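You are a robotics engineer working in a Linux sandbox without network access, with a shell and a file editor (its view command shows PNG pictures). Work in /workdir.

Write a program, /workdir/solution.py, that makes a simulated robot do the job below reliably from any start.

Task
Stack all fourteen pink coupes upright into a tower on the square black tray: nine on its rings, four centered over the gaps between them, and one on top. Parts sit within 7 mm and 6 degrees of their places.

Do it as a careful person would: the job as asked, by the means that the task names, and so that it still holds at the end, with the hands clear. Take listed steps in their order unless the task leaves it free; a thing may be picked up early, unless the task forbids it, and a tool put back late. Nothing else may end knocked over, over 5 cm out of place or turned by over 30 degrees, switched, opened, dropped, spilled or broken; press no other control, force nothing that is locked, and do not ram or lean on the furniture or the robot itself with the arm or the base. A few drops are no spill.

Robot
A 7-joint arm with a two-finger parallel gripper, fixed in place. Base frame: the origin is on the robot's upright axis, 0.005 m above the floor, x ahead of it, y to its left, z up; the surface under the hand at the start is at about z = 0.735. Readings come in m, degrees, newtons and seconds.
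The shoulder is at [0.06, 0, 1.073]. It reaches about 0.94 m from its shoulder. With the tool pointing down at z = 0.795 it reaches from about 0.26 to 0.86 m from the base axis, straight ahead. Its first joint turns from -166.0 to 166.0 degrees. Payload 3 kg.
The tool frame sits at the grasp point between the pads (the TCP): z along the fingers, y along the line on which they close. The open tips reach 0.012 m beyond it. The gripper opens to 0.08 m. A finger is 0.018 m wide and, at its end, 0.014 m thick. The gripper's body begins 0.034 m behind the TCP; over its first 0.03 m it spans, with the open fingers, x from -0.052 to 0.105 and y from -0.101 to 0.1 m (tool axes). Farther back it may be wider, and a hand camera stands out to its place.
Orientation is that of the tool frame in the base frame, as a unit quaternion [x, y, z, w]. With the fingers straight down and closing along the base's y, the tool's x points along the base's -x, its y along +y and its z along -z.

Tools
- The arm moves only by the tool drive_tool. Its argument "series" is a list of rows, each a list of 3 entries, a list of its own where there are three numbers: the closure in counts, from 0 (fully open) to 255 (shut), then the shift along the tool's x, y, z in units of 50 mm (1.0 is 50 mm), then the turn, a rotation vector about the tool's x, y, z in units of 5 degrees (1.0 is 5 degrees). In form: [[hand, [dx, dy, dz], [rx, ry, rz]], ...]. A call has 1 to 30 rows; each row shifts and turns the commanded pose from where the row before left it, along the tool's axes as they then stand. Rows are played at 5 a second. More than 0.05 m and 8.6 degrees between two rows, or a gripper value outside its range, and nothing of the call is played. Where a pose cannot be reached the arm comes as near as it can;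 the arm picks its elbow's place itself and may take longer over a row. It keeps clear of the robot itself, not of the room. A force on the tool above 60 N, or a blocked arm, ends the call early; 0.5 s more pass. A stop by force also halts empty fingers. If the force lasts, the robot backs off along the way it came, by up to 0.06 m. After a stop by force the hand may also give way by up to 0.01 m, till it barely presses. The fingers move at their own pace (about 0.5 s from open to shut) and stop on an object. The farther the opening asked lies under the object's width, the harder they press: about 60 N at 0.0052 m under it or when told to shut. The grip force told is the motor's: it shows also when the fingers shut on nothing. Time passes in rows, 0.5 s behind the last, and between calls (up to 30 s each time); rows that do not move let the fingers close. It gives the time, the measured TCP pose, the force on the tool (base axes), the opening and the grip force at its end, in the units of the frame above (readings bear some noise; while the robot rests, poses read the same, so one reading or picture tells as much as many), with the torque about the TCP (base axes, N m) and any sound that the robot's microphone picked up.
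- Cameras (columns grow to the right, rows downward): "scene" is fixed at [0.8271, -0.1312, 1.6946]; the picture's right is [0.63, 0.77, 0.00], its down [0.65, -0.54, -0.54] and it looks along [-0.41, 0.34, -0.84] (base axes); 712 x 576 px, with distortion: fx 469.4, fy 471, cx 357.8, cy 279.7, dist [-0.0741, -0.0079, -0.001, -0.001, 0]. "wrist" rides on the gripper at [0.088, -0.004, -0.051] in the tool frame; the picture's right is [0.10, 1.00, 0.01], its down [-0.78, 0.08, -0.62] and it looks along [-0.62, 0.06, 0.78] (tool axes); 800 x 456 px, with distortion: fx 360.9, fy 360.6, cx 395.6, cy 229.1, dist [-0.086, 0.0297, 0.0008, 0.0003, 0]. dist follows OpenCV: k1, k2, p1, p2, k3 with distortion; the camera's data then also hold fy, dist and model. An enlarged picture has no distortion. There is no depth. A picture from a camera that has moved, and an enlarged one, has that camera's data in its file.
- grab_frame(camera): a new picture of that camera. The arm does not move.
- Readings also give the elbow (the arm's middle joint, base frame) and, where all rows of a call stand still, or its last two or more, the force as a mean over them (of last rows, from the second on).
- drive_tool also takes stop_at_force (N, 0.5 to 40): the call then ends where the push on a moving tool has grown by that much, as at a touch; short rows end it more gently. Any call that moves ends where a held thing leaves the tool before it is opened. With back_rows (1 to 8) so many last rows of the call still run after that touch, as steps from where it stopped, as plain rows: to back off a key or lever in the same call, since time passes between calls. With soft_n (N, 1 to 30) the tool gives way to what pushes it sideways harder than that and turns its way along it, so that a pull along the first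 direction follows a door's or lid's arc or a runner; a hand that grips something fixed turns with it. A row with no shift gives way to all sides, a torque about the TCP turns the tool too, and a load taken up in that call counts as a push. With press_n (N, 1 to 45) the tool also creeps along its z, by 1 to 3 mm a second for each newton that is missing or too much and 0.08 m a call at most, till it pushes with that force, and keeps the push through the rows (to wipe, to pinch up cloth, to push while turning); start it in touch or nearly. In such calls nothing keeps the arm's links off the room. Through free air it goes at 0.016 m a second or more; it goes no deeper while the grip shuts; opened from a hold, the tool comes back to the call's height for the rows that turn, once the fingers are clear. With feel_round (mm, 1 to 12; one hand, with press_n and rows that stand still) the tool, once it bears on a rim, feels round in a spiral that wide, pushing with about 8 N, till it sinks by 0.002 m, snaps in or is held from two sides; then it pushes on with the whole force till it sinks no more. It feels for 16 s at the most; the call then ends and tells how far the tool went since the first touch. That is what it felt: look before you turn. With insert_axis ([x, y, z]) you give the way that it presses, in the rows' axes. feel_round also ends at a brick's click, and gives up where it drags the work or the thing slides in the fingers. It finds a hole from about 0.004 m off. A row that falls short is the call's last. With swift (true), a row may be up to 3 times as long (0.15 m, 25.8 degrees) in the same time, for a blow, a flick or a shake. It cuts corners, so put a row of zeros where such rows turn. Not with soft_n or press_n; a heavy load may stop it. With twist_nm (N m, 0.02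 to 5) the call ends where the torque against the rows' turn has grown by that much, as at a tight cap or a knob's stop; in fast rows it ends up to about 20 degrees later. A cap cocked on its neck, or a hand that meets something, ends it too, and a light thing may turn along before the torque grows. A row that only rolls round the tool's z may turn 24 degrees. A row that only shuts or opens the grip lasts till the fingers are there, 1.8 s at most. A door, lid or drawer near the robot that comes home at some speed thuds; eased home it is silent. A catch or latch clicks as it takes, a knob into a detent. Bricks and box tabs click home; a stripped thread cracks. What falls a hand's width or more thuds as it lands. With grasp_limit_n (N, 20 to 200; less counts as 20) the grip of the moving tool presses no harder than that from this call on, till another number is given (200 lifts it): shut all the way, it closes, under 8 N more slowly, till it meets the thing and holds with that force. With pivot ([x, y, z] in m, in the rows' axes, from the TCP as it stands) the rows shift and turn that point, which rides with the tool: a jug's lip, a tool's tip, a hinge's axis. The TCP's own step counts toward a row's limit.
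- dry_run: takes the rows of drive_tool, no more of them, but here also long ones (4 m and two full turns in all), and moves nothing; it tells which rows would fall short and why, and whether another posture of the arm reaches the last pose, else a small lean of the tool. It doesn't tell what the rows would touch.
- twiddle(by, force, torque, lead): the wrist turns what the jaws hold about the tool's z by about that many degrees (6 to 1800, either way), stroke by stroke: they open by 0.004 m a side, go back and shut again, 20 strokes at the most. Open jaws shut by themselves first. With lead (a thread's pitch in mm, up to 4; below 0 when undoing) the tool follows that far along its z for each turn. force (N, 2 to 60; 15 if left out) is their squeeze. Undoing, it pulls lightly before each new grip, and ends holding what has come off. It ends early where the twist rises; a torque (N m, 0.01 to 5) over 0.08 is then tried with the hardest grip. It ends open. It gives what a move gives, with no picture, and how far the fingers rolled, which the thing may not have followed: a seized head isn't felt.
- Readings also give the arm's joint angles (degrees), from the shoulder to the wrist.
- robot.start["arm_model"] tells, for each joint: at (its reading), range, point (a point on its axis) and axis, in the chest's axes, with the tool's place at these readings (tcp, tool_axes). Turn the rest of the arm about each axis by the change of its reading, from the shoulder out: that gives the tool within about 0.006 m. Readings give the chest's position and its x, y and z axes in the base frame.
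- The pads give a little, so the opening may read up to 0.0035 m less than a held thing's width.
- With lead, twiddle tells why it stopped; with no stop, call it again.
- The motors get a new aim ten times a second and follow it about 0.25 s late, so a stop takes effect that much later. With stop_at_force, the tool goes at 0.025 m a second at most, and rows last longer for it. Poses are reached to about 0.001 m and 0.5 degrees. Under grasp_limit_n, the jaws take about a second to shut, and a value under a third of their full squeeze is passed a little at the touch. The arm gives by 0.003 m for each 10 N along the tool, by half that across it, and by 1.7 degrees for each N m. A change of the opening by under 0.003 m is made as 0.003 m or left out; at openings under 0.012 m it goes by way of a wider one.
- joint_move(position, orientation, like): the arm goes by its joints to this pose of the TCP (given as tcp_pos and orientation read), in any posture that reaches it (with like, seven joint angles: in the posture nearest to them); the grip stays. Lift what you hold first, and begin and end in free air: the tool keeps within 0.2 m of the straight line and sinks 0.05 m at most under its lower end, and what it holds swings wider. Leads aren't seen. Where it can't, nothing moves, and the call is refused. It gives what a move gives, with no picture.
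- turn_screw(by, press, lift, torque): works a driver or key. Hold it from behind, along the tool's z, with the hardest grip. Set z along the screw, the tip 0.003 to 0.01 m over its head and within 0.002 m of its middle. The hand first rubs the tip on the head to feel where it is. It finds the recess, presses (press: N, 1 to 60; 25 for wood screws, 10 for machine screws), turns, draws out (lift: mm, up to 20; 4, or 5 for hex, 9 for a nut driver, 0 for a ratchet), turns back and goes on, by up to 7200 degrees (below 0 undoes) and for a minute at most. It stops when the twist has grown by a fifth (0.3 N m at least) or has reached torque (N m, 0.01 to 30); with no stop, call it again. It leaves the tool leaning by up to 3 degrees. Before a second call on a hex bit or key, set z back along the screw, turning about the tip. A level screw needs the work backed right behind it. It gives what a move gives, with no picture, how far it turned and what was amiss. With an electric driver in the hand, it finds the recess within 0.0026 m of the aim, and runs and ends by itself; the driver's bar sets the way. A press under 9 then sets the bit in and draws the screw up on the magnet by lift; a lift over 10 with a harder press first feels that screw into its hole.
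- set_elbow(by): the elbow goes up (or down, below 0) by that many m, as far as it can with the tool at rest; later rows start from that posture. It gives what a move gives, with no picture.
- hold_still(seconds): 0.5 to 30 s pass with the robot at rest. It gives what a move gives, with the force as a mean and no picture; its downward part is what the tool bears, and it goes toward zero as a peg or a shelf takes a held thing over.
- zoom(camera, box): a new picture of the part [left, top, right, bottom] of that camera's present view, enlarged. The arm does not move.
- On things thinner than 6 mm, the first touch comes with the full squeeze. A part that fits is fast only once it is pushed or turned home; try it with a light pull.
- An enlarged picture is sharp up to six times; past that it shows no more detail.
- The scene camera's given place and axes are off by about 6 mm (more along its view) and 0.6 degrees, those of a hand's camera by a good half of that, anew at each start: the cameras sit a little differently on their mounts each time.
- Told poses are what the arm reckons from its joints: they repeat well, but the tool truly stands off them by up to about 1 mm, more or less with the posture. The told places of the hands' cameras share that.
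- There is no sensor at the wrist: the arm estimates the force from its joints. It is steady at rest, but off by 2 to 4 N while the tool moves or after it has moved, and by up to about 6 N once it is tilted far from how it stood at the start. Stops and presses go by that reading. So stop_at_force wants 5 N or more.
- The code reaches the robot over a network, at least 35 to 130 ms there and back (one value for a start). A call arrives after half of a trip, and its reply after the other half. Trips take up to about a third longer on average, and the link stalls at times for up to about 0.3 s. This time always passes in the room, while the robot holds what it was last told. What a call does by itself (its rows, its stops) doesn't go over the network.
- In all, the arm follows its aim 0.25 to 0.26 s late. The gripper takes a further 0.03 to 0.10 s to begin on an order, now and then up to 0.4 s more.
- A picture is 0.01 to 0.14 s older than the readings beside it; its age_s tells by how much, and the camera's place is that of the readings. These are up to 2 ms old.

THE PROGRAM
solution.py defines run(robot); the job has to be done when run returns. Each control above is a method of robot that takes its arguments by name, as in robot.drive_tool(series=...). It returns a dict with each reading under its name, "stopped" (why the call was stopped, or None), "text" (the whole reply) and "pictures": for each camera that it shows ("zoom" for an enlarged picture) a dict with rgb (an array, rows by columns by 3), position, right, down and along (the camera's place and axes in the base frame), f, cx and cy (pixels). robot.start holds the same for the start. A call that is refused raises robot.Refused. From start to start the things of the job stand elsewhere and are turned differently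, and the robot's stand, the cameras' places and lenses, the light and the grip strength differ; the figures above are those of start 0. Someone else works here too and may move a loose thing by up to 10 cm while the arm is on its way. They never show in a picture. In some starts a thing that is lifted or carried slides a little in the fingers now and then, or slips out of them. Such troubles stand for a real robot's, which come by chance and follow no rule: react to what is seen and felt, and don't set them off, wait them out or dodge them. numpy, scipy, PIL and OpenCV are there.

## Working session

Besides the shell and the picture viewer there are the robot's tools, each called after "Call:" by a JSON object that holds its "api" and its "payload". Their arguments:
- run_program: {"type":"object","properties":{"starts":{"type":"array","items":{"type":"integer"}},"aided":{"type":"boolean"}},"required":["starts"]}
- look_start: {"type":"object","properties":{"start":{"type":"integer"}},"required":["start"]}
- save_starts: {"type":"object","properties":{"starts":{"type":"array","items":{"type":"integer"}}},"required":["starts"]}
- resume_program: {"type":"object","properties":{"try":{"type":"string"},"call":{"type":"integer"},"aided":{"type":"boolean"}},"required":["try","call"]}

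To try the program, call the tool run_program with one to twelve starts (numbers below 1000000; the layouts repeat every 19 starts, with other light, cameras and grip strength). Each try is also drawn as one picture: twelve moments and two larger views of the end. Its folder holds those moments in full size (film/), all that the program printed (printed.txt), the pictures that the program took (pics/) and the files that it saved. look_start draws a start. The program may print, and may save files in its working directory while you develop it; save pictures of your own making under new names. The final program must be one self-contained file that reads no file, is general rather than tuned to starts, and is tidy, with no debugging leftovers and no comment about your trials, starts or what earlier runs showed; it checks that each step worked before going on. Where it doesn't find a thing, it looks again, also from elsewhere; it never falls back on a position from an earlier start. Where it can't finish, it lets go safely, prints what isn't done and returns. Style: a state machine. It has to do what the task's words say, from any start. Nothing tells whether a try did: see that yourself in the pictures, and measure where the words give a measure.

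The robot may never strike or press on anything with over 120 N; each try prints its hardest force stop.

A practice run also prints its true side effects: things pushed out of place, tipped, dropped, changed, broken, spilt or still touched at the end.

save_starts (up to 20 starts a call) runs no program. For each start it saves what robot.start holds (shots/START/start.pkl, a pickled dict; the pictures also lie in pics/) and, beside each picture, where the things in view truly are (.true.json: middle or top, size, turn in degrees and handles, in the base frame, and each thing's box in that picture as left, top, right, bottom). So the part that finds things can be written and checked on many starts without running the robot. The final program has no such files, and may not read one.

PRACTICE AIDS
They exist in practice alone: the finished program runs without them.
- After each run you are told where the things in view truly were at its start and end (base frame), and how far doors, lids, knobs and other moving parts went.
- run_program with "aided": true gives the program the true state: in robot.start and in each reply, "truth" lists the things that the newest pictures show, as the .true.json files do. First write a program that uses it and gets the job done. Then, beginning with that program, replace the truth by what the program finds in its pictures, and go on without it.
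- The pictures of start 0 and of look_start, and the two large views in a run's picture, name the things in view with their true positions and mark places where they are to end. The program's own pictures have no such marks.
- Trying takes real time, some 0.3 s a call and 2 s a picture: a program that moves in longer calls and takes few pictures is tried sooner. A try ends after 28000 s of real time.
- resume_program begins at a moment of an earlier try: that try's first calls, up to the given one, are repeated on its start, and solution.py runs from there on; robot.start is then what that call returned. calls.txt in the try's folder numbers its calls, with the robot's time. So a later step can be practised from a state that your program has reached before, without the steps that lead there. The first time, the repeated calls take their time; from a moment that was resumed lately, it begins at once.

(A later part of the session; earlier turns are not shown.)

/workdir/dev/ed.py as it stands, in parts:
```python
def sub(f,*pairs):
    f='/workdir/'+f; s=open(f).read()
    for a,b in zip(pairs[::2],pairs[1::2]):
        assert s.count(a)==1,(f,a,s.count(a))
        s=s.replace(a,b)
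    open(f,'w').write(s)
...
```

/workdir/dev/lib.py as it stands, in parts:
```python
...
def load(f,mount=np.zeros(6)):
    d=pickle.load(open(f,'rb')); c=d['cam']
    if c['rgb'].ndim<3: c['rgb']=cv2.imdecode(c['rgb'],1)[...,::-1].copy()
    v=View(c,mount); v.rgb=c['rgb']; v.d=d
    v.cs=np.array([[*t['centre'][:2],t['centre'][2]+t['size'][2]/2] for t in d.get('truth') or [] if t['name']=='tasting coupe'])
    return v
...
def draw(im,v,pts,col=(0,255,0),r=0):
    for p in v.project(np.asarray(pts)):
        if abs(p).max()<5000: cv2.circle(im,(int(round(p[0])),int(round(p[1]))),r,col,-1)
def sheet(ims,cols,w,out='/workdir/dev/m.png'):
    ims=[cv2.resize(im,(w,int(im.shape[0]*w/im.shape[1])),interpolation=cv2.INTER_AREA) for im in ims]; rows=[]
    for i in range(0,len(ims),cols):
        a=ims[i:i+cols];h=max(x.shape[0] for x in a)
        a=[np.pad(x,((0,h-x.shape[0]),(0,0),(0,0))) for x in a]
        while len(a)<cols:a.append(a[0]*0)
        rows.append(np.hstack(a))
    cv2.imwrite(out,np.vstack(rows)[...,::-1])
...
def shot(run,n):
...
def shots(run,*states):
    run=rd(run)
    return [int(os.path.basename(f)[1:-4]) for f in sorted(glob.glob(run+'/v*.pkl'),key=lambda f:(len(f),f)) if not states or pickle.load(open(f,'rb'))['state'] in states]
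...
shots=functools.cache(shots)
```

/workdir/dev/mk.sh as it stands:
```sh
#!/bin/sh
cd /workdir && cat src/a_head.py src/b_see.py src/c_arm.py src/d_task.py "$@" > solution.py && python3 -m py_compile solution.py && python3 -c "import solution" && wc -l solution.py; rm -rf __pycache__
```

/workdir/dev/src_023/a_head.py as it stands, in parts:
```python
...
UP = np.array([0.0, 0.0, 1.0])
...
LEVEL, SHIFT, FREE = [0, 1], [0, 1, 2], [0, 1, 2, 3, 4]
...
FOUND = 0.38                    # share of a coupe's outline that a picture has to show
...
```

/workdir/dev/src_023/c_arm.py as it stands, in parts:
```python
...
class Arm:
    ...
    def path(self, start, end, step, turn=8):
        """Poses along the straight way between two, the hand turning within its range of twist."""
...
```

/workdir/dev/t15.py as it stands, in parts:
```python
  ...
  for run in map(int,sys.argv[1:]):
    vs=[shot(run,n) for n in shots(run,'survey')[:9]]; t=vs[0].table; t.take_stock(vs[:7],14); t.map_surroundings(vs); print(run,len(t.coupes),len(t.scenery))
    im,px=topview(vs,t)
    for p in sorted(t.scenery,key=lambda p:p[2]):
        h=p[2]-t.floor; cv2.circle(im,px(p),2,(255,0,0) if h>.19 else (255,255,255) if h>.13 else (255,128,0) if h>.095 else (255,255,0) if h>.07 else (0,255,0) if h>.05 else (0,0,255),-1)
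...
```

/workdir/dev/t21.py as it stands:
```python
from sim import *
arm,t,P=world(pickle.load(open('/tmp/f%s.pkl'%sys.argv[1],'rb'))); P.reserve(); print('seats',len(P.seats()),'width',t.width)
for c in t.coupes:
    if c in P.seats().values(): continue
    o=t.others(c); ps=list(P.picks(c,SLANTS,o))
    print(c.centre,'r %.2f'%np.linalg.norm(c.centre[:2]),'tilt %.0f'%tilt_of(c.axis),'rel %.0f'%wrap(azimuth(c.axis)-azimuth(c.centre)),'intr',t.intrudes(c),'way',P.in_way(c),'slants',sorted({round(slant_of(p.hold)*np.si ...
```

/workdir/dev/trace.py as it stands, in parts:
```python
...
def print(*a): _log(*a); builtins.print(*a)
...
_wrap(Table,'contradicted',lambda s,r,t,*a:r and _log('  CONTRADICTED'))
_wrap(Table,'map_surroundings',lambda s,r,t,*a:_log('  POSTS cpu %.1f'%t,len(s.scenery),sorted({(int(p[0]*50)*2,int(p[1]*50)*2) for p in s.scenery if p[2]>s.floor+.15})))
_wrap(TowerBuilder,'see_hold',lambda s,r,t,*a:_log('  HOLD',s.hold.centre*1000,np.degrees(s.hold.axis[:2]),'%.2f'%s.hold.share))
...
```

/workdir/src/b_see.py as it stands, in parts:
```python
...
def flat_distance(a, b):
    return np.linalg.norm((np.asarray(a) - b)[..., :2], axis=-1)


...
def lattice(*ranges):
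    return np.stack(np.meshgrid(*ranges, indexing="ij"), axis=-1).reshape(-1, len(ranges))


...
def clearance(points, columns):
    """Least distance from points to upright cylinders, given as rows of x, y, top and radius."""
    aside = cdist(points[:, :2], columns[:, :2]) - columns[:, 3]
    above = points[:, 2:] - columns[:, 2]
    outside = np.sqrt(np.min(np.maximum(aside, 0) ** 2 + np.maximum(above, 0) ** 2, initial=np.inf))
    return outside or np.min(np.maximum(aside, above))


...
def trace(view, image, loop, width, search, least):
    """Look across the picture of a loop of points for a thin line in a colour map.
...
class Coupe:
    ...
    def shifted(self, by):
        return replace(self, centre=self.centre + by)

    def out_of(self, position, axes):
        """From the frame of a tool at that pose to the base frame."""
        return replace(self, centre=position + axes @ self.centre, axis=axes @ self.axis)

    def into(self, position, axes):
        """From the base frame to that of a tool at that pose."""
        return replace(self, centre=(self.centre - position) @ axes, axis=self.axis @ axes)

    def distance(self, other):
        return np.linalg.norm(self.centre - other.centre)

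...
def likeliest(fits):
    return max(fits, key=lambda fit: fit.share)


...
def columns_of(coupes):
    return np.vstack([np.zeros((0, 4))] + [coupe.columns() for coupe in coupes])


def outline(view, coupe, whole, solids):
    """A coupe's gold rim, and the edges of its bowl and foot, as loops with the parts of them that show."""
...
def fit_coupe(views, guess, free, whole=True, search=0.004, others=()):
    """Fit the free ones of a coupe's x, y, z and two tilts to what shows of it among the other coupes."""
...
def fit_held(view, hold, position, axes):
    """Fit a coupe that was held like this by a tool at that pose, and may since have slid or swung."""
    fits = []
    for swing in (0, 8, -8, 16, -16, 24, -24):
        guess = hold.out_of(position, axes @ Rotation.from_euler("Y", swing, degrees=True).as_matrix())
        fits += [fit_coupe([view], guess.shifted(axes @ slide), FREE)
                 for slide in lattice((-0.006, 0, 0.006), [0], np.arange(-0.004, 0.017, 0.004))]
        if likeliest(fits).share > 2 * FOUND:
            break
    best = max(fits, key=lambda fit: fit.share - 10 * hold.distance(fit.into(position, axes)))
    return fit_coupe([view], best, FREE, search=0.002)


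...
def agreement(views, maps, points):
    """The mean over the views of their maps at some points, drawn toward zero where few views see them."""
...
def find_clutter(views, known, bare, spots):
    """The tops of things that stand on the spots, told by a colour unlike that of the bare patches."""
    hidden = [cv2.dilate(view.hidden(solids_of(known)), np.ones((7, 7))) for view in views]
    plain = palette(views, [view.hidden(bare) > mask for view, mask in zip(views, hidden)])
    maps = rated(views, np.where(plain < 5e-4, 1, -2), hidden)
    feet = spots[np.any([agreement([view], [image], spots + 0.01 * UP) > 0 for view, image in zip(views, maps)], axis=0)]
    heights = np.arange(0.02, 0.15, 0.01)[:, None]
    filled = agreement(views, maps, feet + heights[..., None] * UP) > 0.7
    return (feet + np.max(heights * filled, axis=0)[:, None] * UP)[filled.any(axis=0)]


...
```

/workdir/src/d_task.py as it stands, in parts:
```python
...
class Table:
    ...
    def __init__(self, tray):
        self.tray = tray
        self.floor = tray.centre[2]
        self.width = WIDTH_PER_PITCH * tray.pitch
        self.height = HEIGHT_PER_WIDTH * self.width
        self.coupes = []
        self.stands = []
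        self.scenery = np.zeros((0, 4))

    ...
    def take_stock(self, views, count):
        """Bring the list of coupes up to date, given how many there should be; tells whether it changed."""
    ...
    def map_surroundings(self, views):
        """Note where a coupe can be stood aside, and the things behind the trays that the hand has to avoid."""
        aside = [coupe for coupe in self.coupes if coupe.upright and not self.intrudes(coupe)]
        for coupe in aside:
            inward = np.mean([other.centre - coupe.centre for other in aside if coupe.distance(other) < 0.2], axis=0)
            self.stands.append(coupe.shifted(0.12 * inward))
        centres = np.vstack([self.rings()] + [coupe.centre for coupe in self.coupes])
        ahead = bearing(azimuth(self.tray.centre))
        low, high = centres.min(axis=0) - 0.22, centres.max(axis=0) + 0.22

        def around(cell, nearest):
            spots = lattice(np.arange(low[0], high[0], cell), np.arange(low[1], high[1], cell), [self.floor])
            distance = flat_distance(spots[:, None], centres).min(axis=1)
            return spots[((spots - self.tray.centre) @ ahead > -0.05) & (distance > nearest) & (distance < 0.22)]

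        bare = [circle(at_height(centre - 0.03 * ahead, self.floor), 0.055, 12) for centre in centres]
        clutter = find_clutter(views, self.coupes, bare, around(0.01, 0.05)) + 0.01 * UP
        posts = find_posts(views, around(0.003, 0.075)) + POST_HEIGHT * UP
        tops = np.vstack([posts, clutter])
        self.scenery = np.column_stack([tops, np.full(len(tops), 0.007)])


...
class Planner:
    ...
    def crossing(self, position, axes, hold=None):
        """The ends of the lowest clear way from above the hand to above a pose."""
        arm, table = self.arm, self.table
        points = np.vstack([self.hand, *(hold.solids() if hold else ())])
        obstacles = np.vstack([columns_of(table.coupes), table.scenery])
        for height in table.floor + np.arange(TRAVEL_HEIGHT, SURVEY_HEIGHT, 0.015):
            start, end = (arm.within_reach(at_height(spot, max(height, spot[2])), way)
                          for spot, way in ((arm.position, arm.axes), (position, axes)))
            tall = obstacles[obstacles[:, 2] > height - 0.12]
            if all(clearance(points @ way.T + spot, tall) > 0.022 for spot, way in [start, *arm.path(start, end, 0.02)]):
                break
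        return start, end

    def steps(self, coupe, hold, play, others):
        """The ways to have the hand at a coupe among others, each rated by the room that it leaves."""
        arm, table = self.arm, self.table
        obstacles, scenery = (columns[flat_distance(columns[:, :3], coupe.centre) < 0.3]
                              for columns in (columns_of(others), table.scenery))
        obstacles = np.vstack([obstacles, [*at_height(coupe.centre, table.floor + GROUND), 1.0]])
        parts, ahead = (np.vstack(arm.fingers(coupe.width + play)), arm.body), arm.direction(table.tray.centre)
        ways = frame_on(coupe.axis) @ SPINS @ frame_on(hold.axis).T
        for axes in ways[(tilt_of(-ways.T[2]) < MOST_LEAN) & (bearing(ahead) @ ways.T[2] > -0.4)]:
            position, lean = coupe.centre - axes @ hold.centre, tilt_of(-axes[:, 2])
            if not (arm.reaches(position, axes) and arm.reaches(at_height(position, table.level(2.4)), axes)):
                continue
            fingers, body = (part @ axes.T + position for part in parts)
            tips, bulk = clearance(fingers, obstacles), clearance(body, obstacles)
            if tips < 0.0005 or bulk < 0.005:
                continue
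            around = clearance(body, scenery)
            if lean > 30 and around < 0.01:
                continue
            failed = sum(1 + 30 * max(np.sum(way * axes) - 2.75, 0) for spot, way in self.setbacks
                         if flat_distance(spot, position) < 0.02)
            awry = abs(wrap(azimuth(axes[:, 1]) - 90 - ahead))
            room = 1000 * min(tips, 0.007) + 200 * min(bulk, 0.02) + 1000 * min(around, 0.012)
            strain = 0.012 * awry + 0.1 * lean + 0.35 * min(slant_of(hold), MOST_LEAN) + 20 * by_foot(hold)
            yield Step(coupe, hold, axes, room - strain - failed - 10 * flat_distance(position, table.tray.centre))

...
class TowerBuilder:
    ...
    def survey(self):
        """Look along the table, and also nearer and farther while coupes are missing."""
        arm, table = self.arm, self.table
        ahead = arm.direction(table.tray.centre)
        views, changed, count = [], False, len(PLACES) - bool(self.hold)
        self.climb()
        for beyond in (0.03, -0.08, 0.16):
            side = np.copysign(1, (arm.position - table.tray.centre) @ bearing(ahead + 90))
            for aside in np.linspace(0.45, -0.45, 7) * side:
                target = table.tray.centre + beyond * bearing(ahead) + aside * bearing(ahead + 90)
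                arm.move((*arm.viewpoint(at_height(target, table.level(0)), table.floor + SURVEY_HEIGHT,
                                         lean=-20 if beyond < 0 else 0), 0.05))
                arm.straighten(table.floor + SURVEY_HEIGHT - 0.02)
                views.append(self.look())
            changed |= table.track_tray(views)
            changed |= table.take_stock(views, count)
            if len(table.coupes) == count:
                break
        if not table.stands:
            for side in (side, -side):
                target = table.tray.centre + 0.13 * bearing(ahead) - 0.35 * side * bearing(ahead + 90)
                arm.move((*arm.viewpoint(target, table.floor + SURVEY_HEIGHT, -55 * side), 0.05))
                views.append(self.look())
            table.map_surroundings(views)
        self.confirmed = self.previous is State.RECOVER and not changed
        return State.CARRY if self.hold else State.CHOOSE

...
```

View /workdir/dev/m.png

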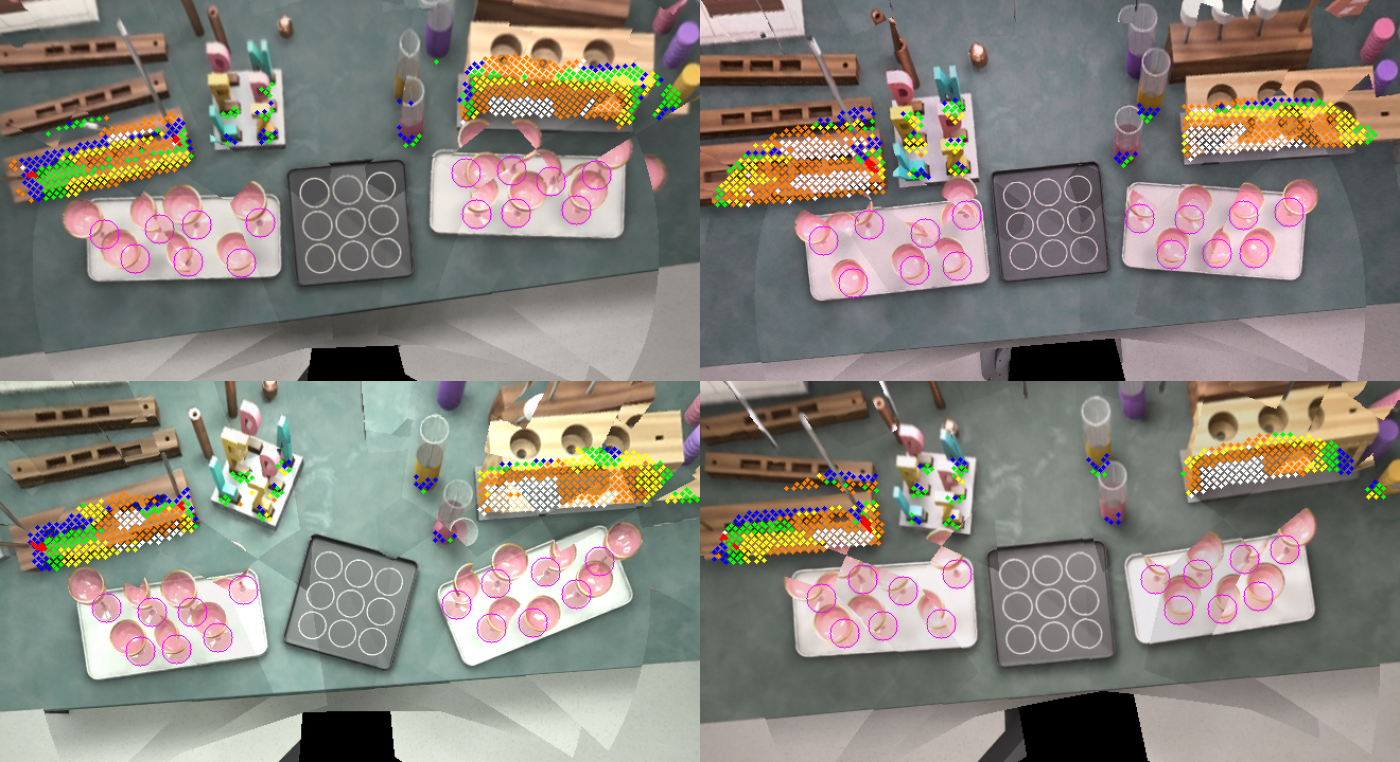

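```bash
cd /workdir/dev; export OMP_NUM_THREADS=1; cat > e1.py <<'E'
from ed import *
D='src/d_task.py'
sub(D,"self.scenery = np.zeros((0, 4))","self.scenery = []",
'''        tops = np.vstack([posts, clutter])
        self.scenery = np.column_stack([tops, np.full(len(tops), 0.007)])
''','''        self.scenery = [np.column_stack([tops, np.full(len(tops), 0.007)]) for tops in (clutter, posts)]
''',"np.vstack([columns_of(table.coupes), table.scenery])","np.vstack([columns_of(table.coupes), *table.scenery])",
'''        obstacles, scenery = (columns[flat_distance(columns[:, :3], coupe.centre) < 0.3]
                              for columns in (columns_of(others), table.scenery))
''','''        obstacles, *scenery = (columns[flat_distance(columns[:, :3], coupe.centre) < 0.3]
                               for columns in (columns_of(others), *table.scenery))
''','''            around = clearance(body, scenery)
            if lean > 30 and around < 0.01:
''','''            around = [min(clearance(body, things), 0.012) for things in scenery]
            if lean > 30 and min(around) < 0.01:
''',"1000 * min(around, 0.012)","1000 * sum(around)","        if not table.stands:\n","        if not table.scenery:\n")
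sub('dev/trace.py',"len(s.scenery),sorted({(int(p[0]*50)*2,int(p[1]*50)*2) for p in s.scenery if p[2]>s.floor+.15})","len(s.scenery[0]),sorted({(int(p[0]*50)*2,int(p[1]*50)*2) for p in s.scenery[1]})")
sub('dev/t15.py',"sorted(t.scenery,","sorted(np.vstack(t.scenery),")
E
python3 e1.py; grep -n scenery sim.py mklay.py t21.py; cat sim.py mklay.py; grep -n "HOLD" $(ls -d ../runs/*_start68 | tail -1)/log.txt | head -60
```

```text
sim.py:9:    t=Table(Tray(*d['tray'])); t.coupes=[Coupe(*c,.7) for c in d['coupes']]; t.stands=[Coupe(s,UP,t.width) for s in d['stands']]; t.scenery=d['scenery']
sim.py:41:    for p in t.scenery: cv2.circle(im,px(p),2,(255,0,0) if p[2]>t.floor+.15 else (200,200,0),-1)
mklay.py:9:    if len(t.coupes)==14: L[k]=dict(tray=(t.tray.centre,t.tray.yaw,t.tray.pitch),coupes=[(c.centre,c.axis,c.width) for c in t.coupes],stands=[s.centre for s in t.stands],scenery=t.scenery,p=vs[3].d['p'],R=vs[3].d['R'])
mklay.py:10:    print(k,len(t.coupes),len(t.stands),len(t.scenery),end=' | ')
from lib import *
class FakeRobot:
    Refused=Exception
    def __init__(s):
        f=sorted(glob.glob('/workdir/shots/*/start.pkl'))[0]; s.start=pickle.load(open(f,'rb'))
    def dry_run(s,series): return {'text':'every row is in reach'}
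def world(d):
    arm=Arm(FakeRobot()); arm.position,arm.axes=d['p'],d['R']
    t=Table(Tray(*d['tray'])); t.coupes=[Coupe(*c,.7) for c in d['coupes']]; t.stands=[Coupe(s,UP,t.width) for s in d['stands']]; t.scenery=d['scenery']
    return arm,t,Planner(arm,t)
S=pickle.load(open('states.pkl','rb'))
L=pickle.load(open('layouts.pkl','rb'))
def transfer(arm,t,P,log):
    s=P.next_pick()
    if not s: return False
    t.coupes.remove(s.coupe); h=s.hold
    g=P.seating(h) or P.parking(h) or P.laying(h,P.beds())
    if not g: log.append('NOGOAL'); return False
    c=g.coupe
    if not c.upright: c=t.lying(c.centre-.4*t.height*c.axis,azimuth(c.axis))
    t.coupes.append(replace(c,share=.7))
    log.append(('s' if g.place else 'P' if c.upright else 'L')+('%.0f'%slant_of(h) if slant_of(h)>1 else '')); return True
def scenario(seed):
    rng=np.random.default_rng(seed); k=sorted(L)[rng.integers(len(L))]; arm,t,P=world(L[k]); log=[]
    drops=sorted(rng.choice(14,rng.integers(1,3),replace=False))
    for _ in range(45):
        if drops and len(P.seats())>=drops[0]:
            s=P.next_pick()
            if s and s.coupe.upright:
                drops.pop(0); t.coupes.remove(s.coupe)
                while 1:
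                    m=s.coupe.centre+rng.uniform(0,.8)*(t.tray.centre-s.coupe.centre)+rng.normal(0,.035,3)
                    c=t.lying(m,rng.uniform(0,360))
                    if clearance(np.vstack(c.solids()),columns_of(t.coupes))>-.004: break
                t.coupes.append(c); log.append('D')
        if not transfer(arm,t,P,log): break
    return arm,t,P,log,k
def plot(t,P):
    im=np.full((260,660,3),255,np.uint8); a=azimuth(t.tray.centre)
    def px(p): d=p[:3]-t.tray.centre; return int((.66-d@bearing(a+90))/.002),int((.3-d@bearing(a))/.002)
    for p in t.scenery: cv2.circle(im,px(p),2,(255,0,0) if p[2]>t.floor+.15 else (200,200,0),-1)
    for p in P.reserved: cv2.circle(im,px(p),0,(0,160,0),-1)
    for p in t.rings(): cv2.circle(im,px(p),12,(180,180,180),1)
    for c in t.stands: cv2.circle(im,px(c.centre),3,(0,200,255),1)
    for c in t.coupes:
        if c.upright: cv2.circle(im,px(c.centre),int(t.width/.004),(0,0,255),1)
        else:
            for p in np.vstack(c.solids()): cv2.circle(im,px(p),1,(255,0,255),-1)
    return im
if __name__=='__main__':
    ims=[]
    for seed in eval(sys.argv[1]):
        t0=time.time(); arm,t,P,log,k=scenario(seed); ok=len(P.seats())==14
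        print(seed,k,'ok  ' if ok else 'FAIL',' '.join(log).replace('s s','ss').replace('s s','ss')[:110],'%.0fs'%(time.time()-t0),flush=True)
        if not ok:
            im=plot(t,P); cv2.putText(im,str(seed),(5,250),0,.7,(0,0,0)); cv2.imwrite('/tmp/f%d.png'%seed,im)
            pickle.dump(dict(L[k],coupes=[(c.centre,c.axis,c.width) for c in t.coupes]),open('/tmp/f%d.pkl'%seed,'wb'))
from lib import *
L={}
for run in sorted(glob.glob('/workdir/runs/01[0129]_*')):
    k=int(run.split('start')[1])%19
    if k in L: continue
    try:
        vs=[shot(run,n) for n in shots(run,'survey')[:7]]; t=vs[0].table; t.take_stock(vs,14); t.map_surroundings(vs)
    except Exception as e: print(run,e); continue
    if len(t.coupes)==14: L[k]=dict(tray=(t.tray.centre,t.tray.yaw,t.tray.pitch),coupes=[(c.centre,c.axis,c.width) for c in t.coupes],stands=[s.centre for s in t.stands],scenery=t.scenery,p=vs[3].d['p'],R=vs[3].d['R'])
    print(k,len(t.coupes),len(t.stands),len(t.scenery),end=' | ')
pickle.dump(L,open('layouts.pkl','wb'))
68:  HOLD [ 0.8  0.4 -4.2] [0.4 0.2] 0.81
72:  HOLD [ 0.2  0.4 -4.5] [0.3 0.2] 0.83
101:  HOLD [-0.6  0.3 -4.9] [0.1 0. ] 0.90
105:  HOLD [-0.3  0.3 -5.3] [0.3 0.1] 0.82
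134:  HOLD [ 1.1 -0.3 -5.5] [-0.1 -1.1] 0.85
138:  HOLD [ 1.7 -0.2 -5.9] [ 0.  -1.1] 0.83
167:  HOLD [ 0.1  0.  -5.2] [ 0.4 -0. ] 0.75
171:  HOLD [-0.   0.3 -5.3] [ 0.5 -0.1] 0.83
333:  HOLD [-0.5  0.3 -4.5] [0.5 0.1] 0.80
337:  HOLD [-0.   0.4 -4.5] [ 0.5 -0.1] 0.79
523:  HOLD [-4.1 -0.  -1. ] [1.3 0.2] 0.84
529:  HOLD [-3.8  0.2 -1.1] [1.4 0.2] 0.78
533:  HOLD [-3.4  0.3 -1.6] [1.4 0.2] 0.84
562:  HOLD [ 1.1  0.2 -5.4] [0.6 0.1] 0.92
566:  HOLD [ 1.3  0.3 -5.4] [0.7 0.1] 0.91
595:  HOLD [ 1.2 -0.1 -4.7] [ 0.  -0.2] 0.87
599:  HOLD [ 1.1  0.5 -4.7] [ 0.1 -0.3] 0.87
628:  HOLD [-0.2  0.  -6. ] [ 0.2 -0.1] 0.86
632:  HOLD [-0.   0.3 -6. ] [ 0.3 -0.1] 0.82
680:  HOLD [ 1.1  0.1 -6.1] [0.2 0.3] 0.82
684:  HOLD [ 4.1  0.5 -8.6] [0.5 0. ] 0.77
690:  HOLD [ 0.5  0.2 -5.7] [0.3 0.3] 0.84
696:  HOLD [ 0.6  0.3 -6.1] [0.2 0.2] 0.83
700:  HOLD [ 3.3  0.7 -7.7] [0.4 0.2] 0.75
757:  HOLD [ 0.9  0.5 -6.3] [0.5 0.1] 0.80
761:  HOLD [-0.5  0.2 -5.4] [0.5 0.1] 0.77
790:  HOLD [-1.   0.  -4.1] [0.  0.2] 0.78
794:  HOLD [ 5.4  0.4 -9.3] [0.6 0.1] 0.71
800:  HOLD [-0.7  0.1 -4. ] [ 0. -0.] 0.75
806:  HOLD [-0.7  0.6 -3.8] [ 0. -0.] 0.78
810:  HOLD [ 4.6  0.5 -8.5] [ 0.5 -0.1] 0.65
816:  HOLD [-0.6  0.2 -4.5] [0.1 0. ] 0.75
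822:  HOLD [-0.7  0.1 -4.2] [0.  0.2] 0.75
826:  HOLD [ 0.4  0.5 -4.8] [-0.1 -0.1] 0.65
882:  HOLD [ 0.5  0.1 -6.7] [-34.5   0.7] 0.81
890:  HOLD [ 0.   0.8 -6. ] [-34.5   1.3] 0.82
894:  HOLD [-0.   0.4 -6.9] [-34.9   0.6] 0.84
923:  HOLD [ 1.1  0.6 -5.9] [0.7 0.3] 0.76
927:  HOLD [-0.9  0.3 -4.5] [0.6 0.1] 0.78
997:  HOLD [-0.   0.2 -6.9] [-34.5   0.7] 0.80
1005:  HOLD [-0.1  0.6 -5.6] [-34.5   1.1] 0.81
1009:  HOLD [-0.3  0.4 -6.5] [-34.6   0.8] 0.77
1037:  HOLD [ 1.5 -0.  -6. ] [ 0.2 -0.3] 0.80
```

```bash
cd /workdir/dev; export OMP_NUM_THREADS=1; cat t23.py | head -40; L=$(ls -d ../runs/*_start68 | tail -1)/log.txt; sed -n '683p;699p;793p;809p' $L; cat > t33.py <<'E'
from lib import *
ims=[]
for n in map(int,sys.argv[2:]):
    v=shot(int(sys.argv[1]),n); p,R=v.d['p'],v.d['R']; v.hand=v.hand[:2]; hold=v.hold
    guess=hold.out_of(p,R)
    fits=[fit_coupe([v], guess.shifted(R @ s), FREE) for s in lattice((-0.006, 0, 0.006), [0], np.arange(-0.004, 0.017, 0.004))]
    print(n,hold.centre*1000,[(np.round(f.into(p,R).centre*1000,1).tolist(),round(float(f.share),2)) for f in sorted(fits,key=lambda f:-f.share)[:6]], fit_coupe([v],guess,FREE,search=.002).share)
    b=fit_held(v,hold,p,R)
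    for c in (None,guess,b):
        im=v.rgb.copy()
        if c:
            for l,sh,*_ in outline(v,c,True,[]): draw(im,v,l[sh],(0,0,255),2)
        ims.append(im[:,180:620])
sheet(ims,6,280)
E
```

```text
from lib import *
def old(v,hold,p,R):
    fits=[]
    for swing, slide in product((0, 8, -8, 16, -16, 24, -24), (0, 0.004, 0.008, 0.012, 0.016, -0.004)):
        guess = hold.out_of(p, R @ Rotation.from_euler("Y", swing, degrees=True).as_matrix())
        fits.append(fit_coupe([v], guess.shifted(-slide * UP), [2,3,4]))
        if fits[-1].share > 1.5 * FOUND: break
    return likeliest(fits)
def new(v,hold,p,R): return fit_held(v,hold,p,R),fit_held(v,hold.shifted(np.random.uniform(-1,1,3)*[.006,0,.006]-[0,0,.006]),p,R)
out=[]
for run in sys.argv[1:]:
    run=int(run)
    for n in shots(run,'set_down'):
        v=shot(run,n); v.hand=v.hand[:2]; p,R=v.d['p'],v.d['R']
        if not v.target.upright: continue
        tr=min([t for t in v.d['truth'] if t['name']=='tasting coupe'],key=lambda t:np.linalg.norm(t['centre']-p+.035*UP))
        row=[run,n,slant_of(v.hold)]
        for f in (old(v,v.hold,p,R),*new(v,v.hold if slant_of(v.hold)>7.6 else Coupe(-.005*UP,-UP,v.hold.width),p,R)):
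            e=((f.centre+f.foot)/2-tr['centre'])@R*1000; row+=[*e,tilt_of(f.axis)-tr['tilt'],f.share,*f.into(p,R).centre*1000]
        out.append(row)
np.save('/tmp/h%s.npy'%sys.argv[1],out)
  #387 pic
  #394 pic
  #446 pic
  #453 pic
```

```bash
cd /workdir/dev; export OMP_NUM_THREADS=1; python3 t33.py 68 387 394 446 453
```

```text
387 [ 1.09  0.14 -6.06] [([4.2, 0.5, -8.6], 0.75), ([2.1, 0.3, -6.9], 0.71), ([2.1, 0.3, -6.9], 0.69), ([3.2, 0.4, -7.8], 0.68), ([1.2, -0.5, -6.4], 0.6), ([9.3, 4.4, -8.8], 0.57)] 0.75
394 [ 0.6   0.33 -6.13] [([3.6, 0.7, -8.0], 0.79), ([3.1, 0.7, -7.5], 0.78), ([3.0, 0.7, -7.5], 0.76), ([3.4, 0.8, -7.8], 0.72), ([3.0, 0.7, -7.4], 0.72), ([0.7, -0.1, -5.8], 0.63)] 0.7288135593220338
446 [-1.04  0.04 -4.06] [([3.2, 0.6, -7.4], 0.7), ([5.6, 0.3, -9.4], 0.69), ([0.3, 0.5, -5.1], 0.66), ([0.1, 0.5, -5.0], 0.66), ([3.2, 0.6, -7.5], 0.64), ([0.2, 0.4, -5.1], 0.63)] 0.6333333333333333
453 [-0.75  0.58 -3.79] [([3.9, 0.5, -7.9], 0.73), ([0.1, 0.4, -4.8], 0.68), ([3.8, 0.5, -7.8], 0.66), ([0.2, 0.4, -4.9], 0.64), ([0.5, 0.4, -5.1], 0.63), ([8.0, 2.7, -6.5], 0.54)] 0.6386554621848739
```

View /workdir/dev/m.png

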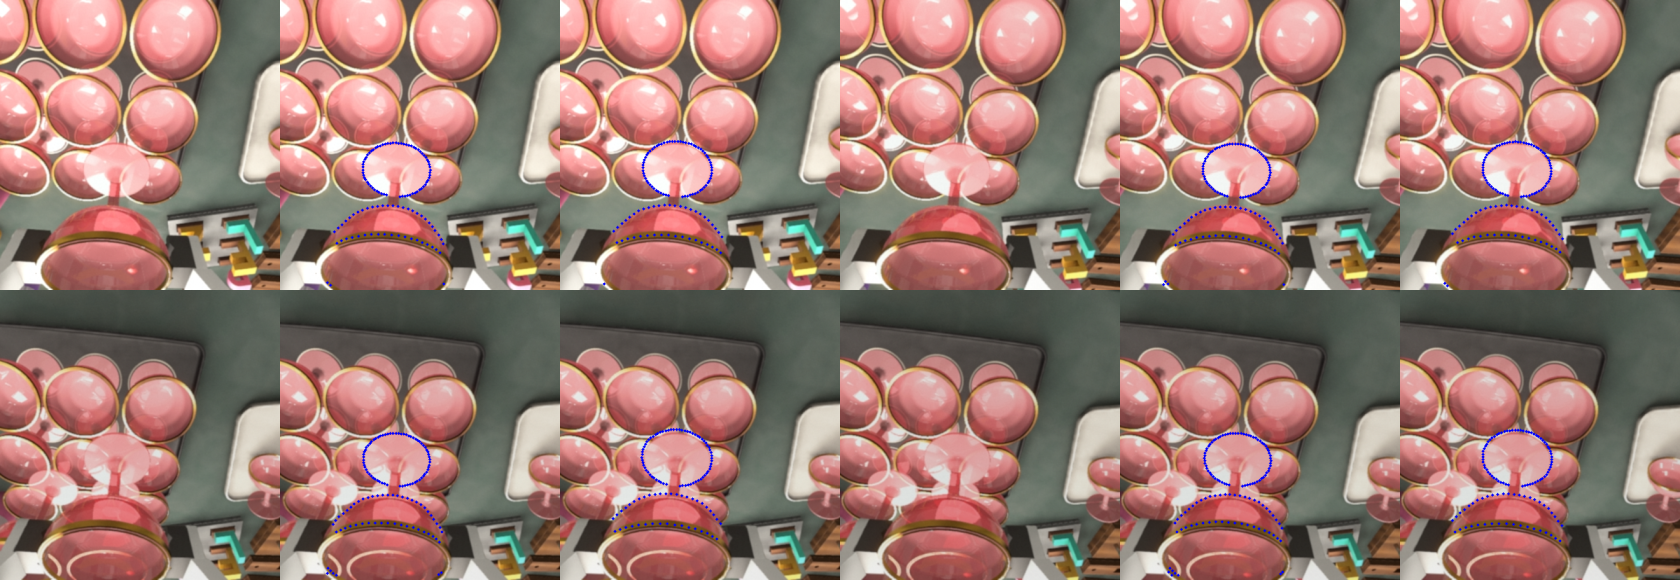

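```bash
cd /workdir/dev; export OMP_NUM_THREADS=1; cat > t34.py <<'E'
from lib import *
def variants(view,hold,position,axes):
    fits = []
    direct=fit_coupe([view],hold.out_of(position,axes),FREE,search=.002)
    for swing in (0, 8, -8, 16, -16, 24, -24):
        guess = hold.out_of(position, axes @ Rotation.from_euler("Y", swing, degrees=True).as_matrix())
        fits += [fit_coupe([view], guess.shifted(axes @ slide), FREE)
                 for slide in lattice((-0.006, 0, 0.006), [0], np.arange(-0.004, 0.017, 0.004))]
        if likeliest(fits).share > 2 * FOUND:
            break
    out=[]
    for F,pen in ((fits,lambda d:10*d),(fits+[direct],lambda d:min(30*d,.12)),(fits+[direct],lambda d:min(40*d,.16))):
        best = max(F, key=lambda fit: fit.share - pen(hold.distance(fit.into(position, axes))))
        out.append(fit_coupe([view], best, FREE, search=0.002))
    return out
out=[]
for run in sys.argv[1:]:
    run=[r for r in sorted(glob.glob('/workdir/runs/02[013]_start'+run))][-1]
    for n in shots(run,'set_down'):
        v=shot(run,n); v.hand=v.hand[:2]; p,R=v.d['p'],v.d['R']
        if not v.target.upright: continue
        tr=min([t for t in v.d['truth'] if t['name']=='tasting coupe'],key=lambda t:np.linalg.norm(t['centre']-p+.035*UP))
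        row=[int(run.split('start')[1]),n]
        for f in (*variants(v,v.hold,p,R),*variants(v,v.hold.shifted(np.random.uniform(-1,1,3)*[.006,0,.006]-[0,0,.006]),p,R)):
            e=((f.centre+f.foot)/2-tr['centre'])*1000; row+=[np.hypot(*e[:2])]
        out.append(row)
np.save('/tmp/k%s.npy'%sys.argv[1],out)
E
(timeout 570 python3 t34.py 68 61 64 57 &  timeout 570 python3 t34.py 62 66 67 58 ; wait); python3 -c "
import numpy as np
np.set_printoptions(precision=1,suppress=True)
a=np.vstack([np.load('/tmp/k68.npy'),np.load('/tmp/k62.npy')]); e=a[:,2:]; print(len(a),e.mean(0),e.max(0),(e>2.5).sum(0)); print(a[e.max(1)>2.8])"
```

```text
247 [1.1 1.  1.  1.1 1.1 1.1] [6.  3.7 3.7 6.2 6.2 6.2] [ 8  7  7 10 10 10]
[[ 68.  387.    4.2   3.5   3.5   3.5   3.5   3.5]
 [ 68.  394.    3.4   3.2   3.2   3.7   3.7   3.7]
 [ 68.  446.    6.    1.9   1.9   6.2   6.2   6.2]
 [ 68.  453.    5.7   3.7   3.7   5.7   5.7   5.7]
 [ 68.  460.    1.5   1.5   1.5   1.2   3.6   3.6]
 [ 57.  365.    1.    0.7   0.7   2.9   1.1   1.1]
 [ 62.  235.    2.    2.    2.    3.    3.    3. ]
 [ 62.  286.    2.8   2.8   2.8   2.9   2.9   2.9]]
```

```bash
cd /workdir/dev; export OMP_NUM_THREADS=1; cat > e1.py <<'E'
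from ed import *
sub('src/b_see.py','''    fits = []
    for swing in''','''    fits = [fit_coupe([view], hold.out_of(position, axes), FREE, search=0.002)]
    for swing in''',"fit.share - 10 * hold.distance(fit.into(position, axes)))","fit.share - 30 * min(hold.distance(fit.into(position, axes)), 0.004))",
'''    feet = spots[np.any([agreement([view], [image], spots + 0.01 * UP) > 0 for view, image in zip(views, maps)], axis=0)]
''','''    feet = spots[sum(agreement([view], [image], spots + 0.01 * UP) > 0 for view, image in zip(views, maps)) > 0]
''')
sub('src/d_task.py','''            if all(clearance(points @ way.T + spot, tall) > 0.022 for spot, way in [start, *arm.path(start, end, 0.02)]):
''','''            poses = [start, *arm.path(start, end, 0.02)]
            if all(clearance(points @ way.T + spot, tall) > 0.022 for spot, way in poses):
''')
sub('dev/sim.py',"for p in t.scenery:","for p in np.vstack(t.scenery):")
sub('dev/mklay.py',"01[0129]_*","02[2-9]_*","[:7]]; t=vs[0].table; t.take_stock(vs,14)","[:9]]; t=vs[0].table; t.take_stock(vs[:7],14)")
E
python3 e1.py; cd ..; awk 'length>120{print FILENAME": "FNR}' src/*.py; dev/mk.sh dev/trace.py dev/inj.py; cd dev; cat t17.py
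```

```text
1499 solution.py
import os; os.environ['OMP_NUM_THREADS']=os.environ['OPENBLAS_NUM_THREADS']='1'
from lib import *
import lib, multiprocessing as mp
cv2.setNumThreads(1)
def groups(run):
    S=shots(run); V=set(shots(run,'survey')); G=[]; last=False
    for n in S:
        if n in V:
            if not last or len(G[-1])==21: G.append([])
            G[-1].append(n)
        last=n in V
    return G
def one(a):
    run,g=a; vs=[shot(run,n) for n in g[:7]]; t=vs[0].table; T=truths(vs)
    if vs[0].hold: return None
    for c in t.coupes: c.share=.7
    old=list(t.coupes); F=[]; m=t.measure
    t.measure=lambda v,g:(F.append(m(v,g)),F[-1])[1]
    t0=time.process_time(); t.take_stock(vs,14); cpu=time.process_time()-t0
    def err(c): mid=(c.centre+c.foot)/2; k=min(T,key=lambda k:np.linalg.norm(k['centre']-mid)); return np.linalg.norm(k['centre']-mid),k
    msg=[]
    for c in t.coupes:
        e,k=err(c)
        if e>.004 and not t.buried(c) or not c.upright: msg.append('%s e%.0f t%.0f/%d s%.2f'%('old' if c in old else 'new',e*1000,tilt_of(c.axis),k['tilt'],c.share))
    for k in T:
        if all(np.linalg.norm(k['centre']-(c.centre+c.foot)/2)>.012 for c in t.coupes): msg.append('MISSED %s t%d best %.2f'%(k['centre'],k['tilt'],max([f.share for f in F if err(f)[1] is k and err(f)[0]<.006],default=0)))
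    return os.path.basename(run),g[0],len(t.coupes),cpu,msg,[f.share for f in F if err(f)[0]<.005],[f.share for f in F if err(f)[0]>.015]
if __name__=='__main__':
    jobs=[(r,g) for p in sys.argv[1:] for r in sorted(glob.glob('/workdir/runs/'+p+'*')) for g in groups(r)[:9]]
    A=[];B=[];C=[]
    with mp.Pool(os.cpu_count()) as P:
        for r in P.imap(one,jobs):
            if not r: continue
            if r[4] or r[2]!=14: print(*r[:3],'|'.join(r[4]))
            A+=r[5];B+=r[6];C.append(r[3])
    bins=np.arange(.2,1.01,.05); print(len(C),'cpu',np.percentile(C,[10,50,90,100])); print(bins); print('true ',np.histogram(A,bins)[0]); print('false',np.histogram(B,bins)[0])
```

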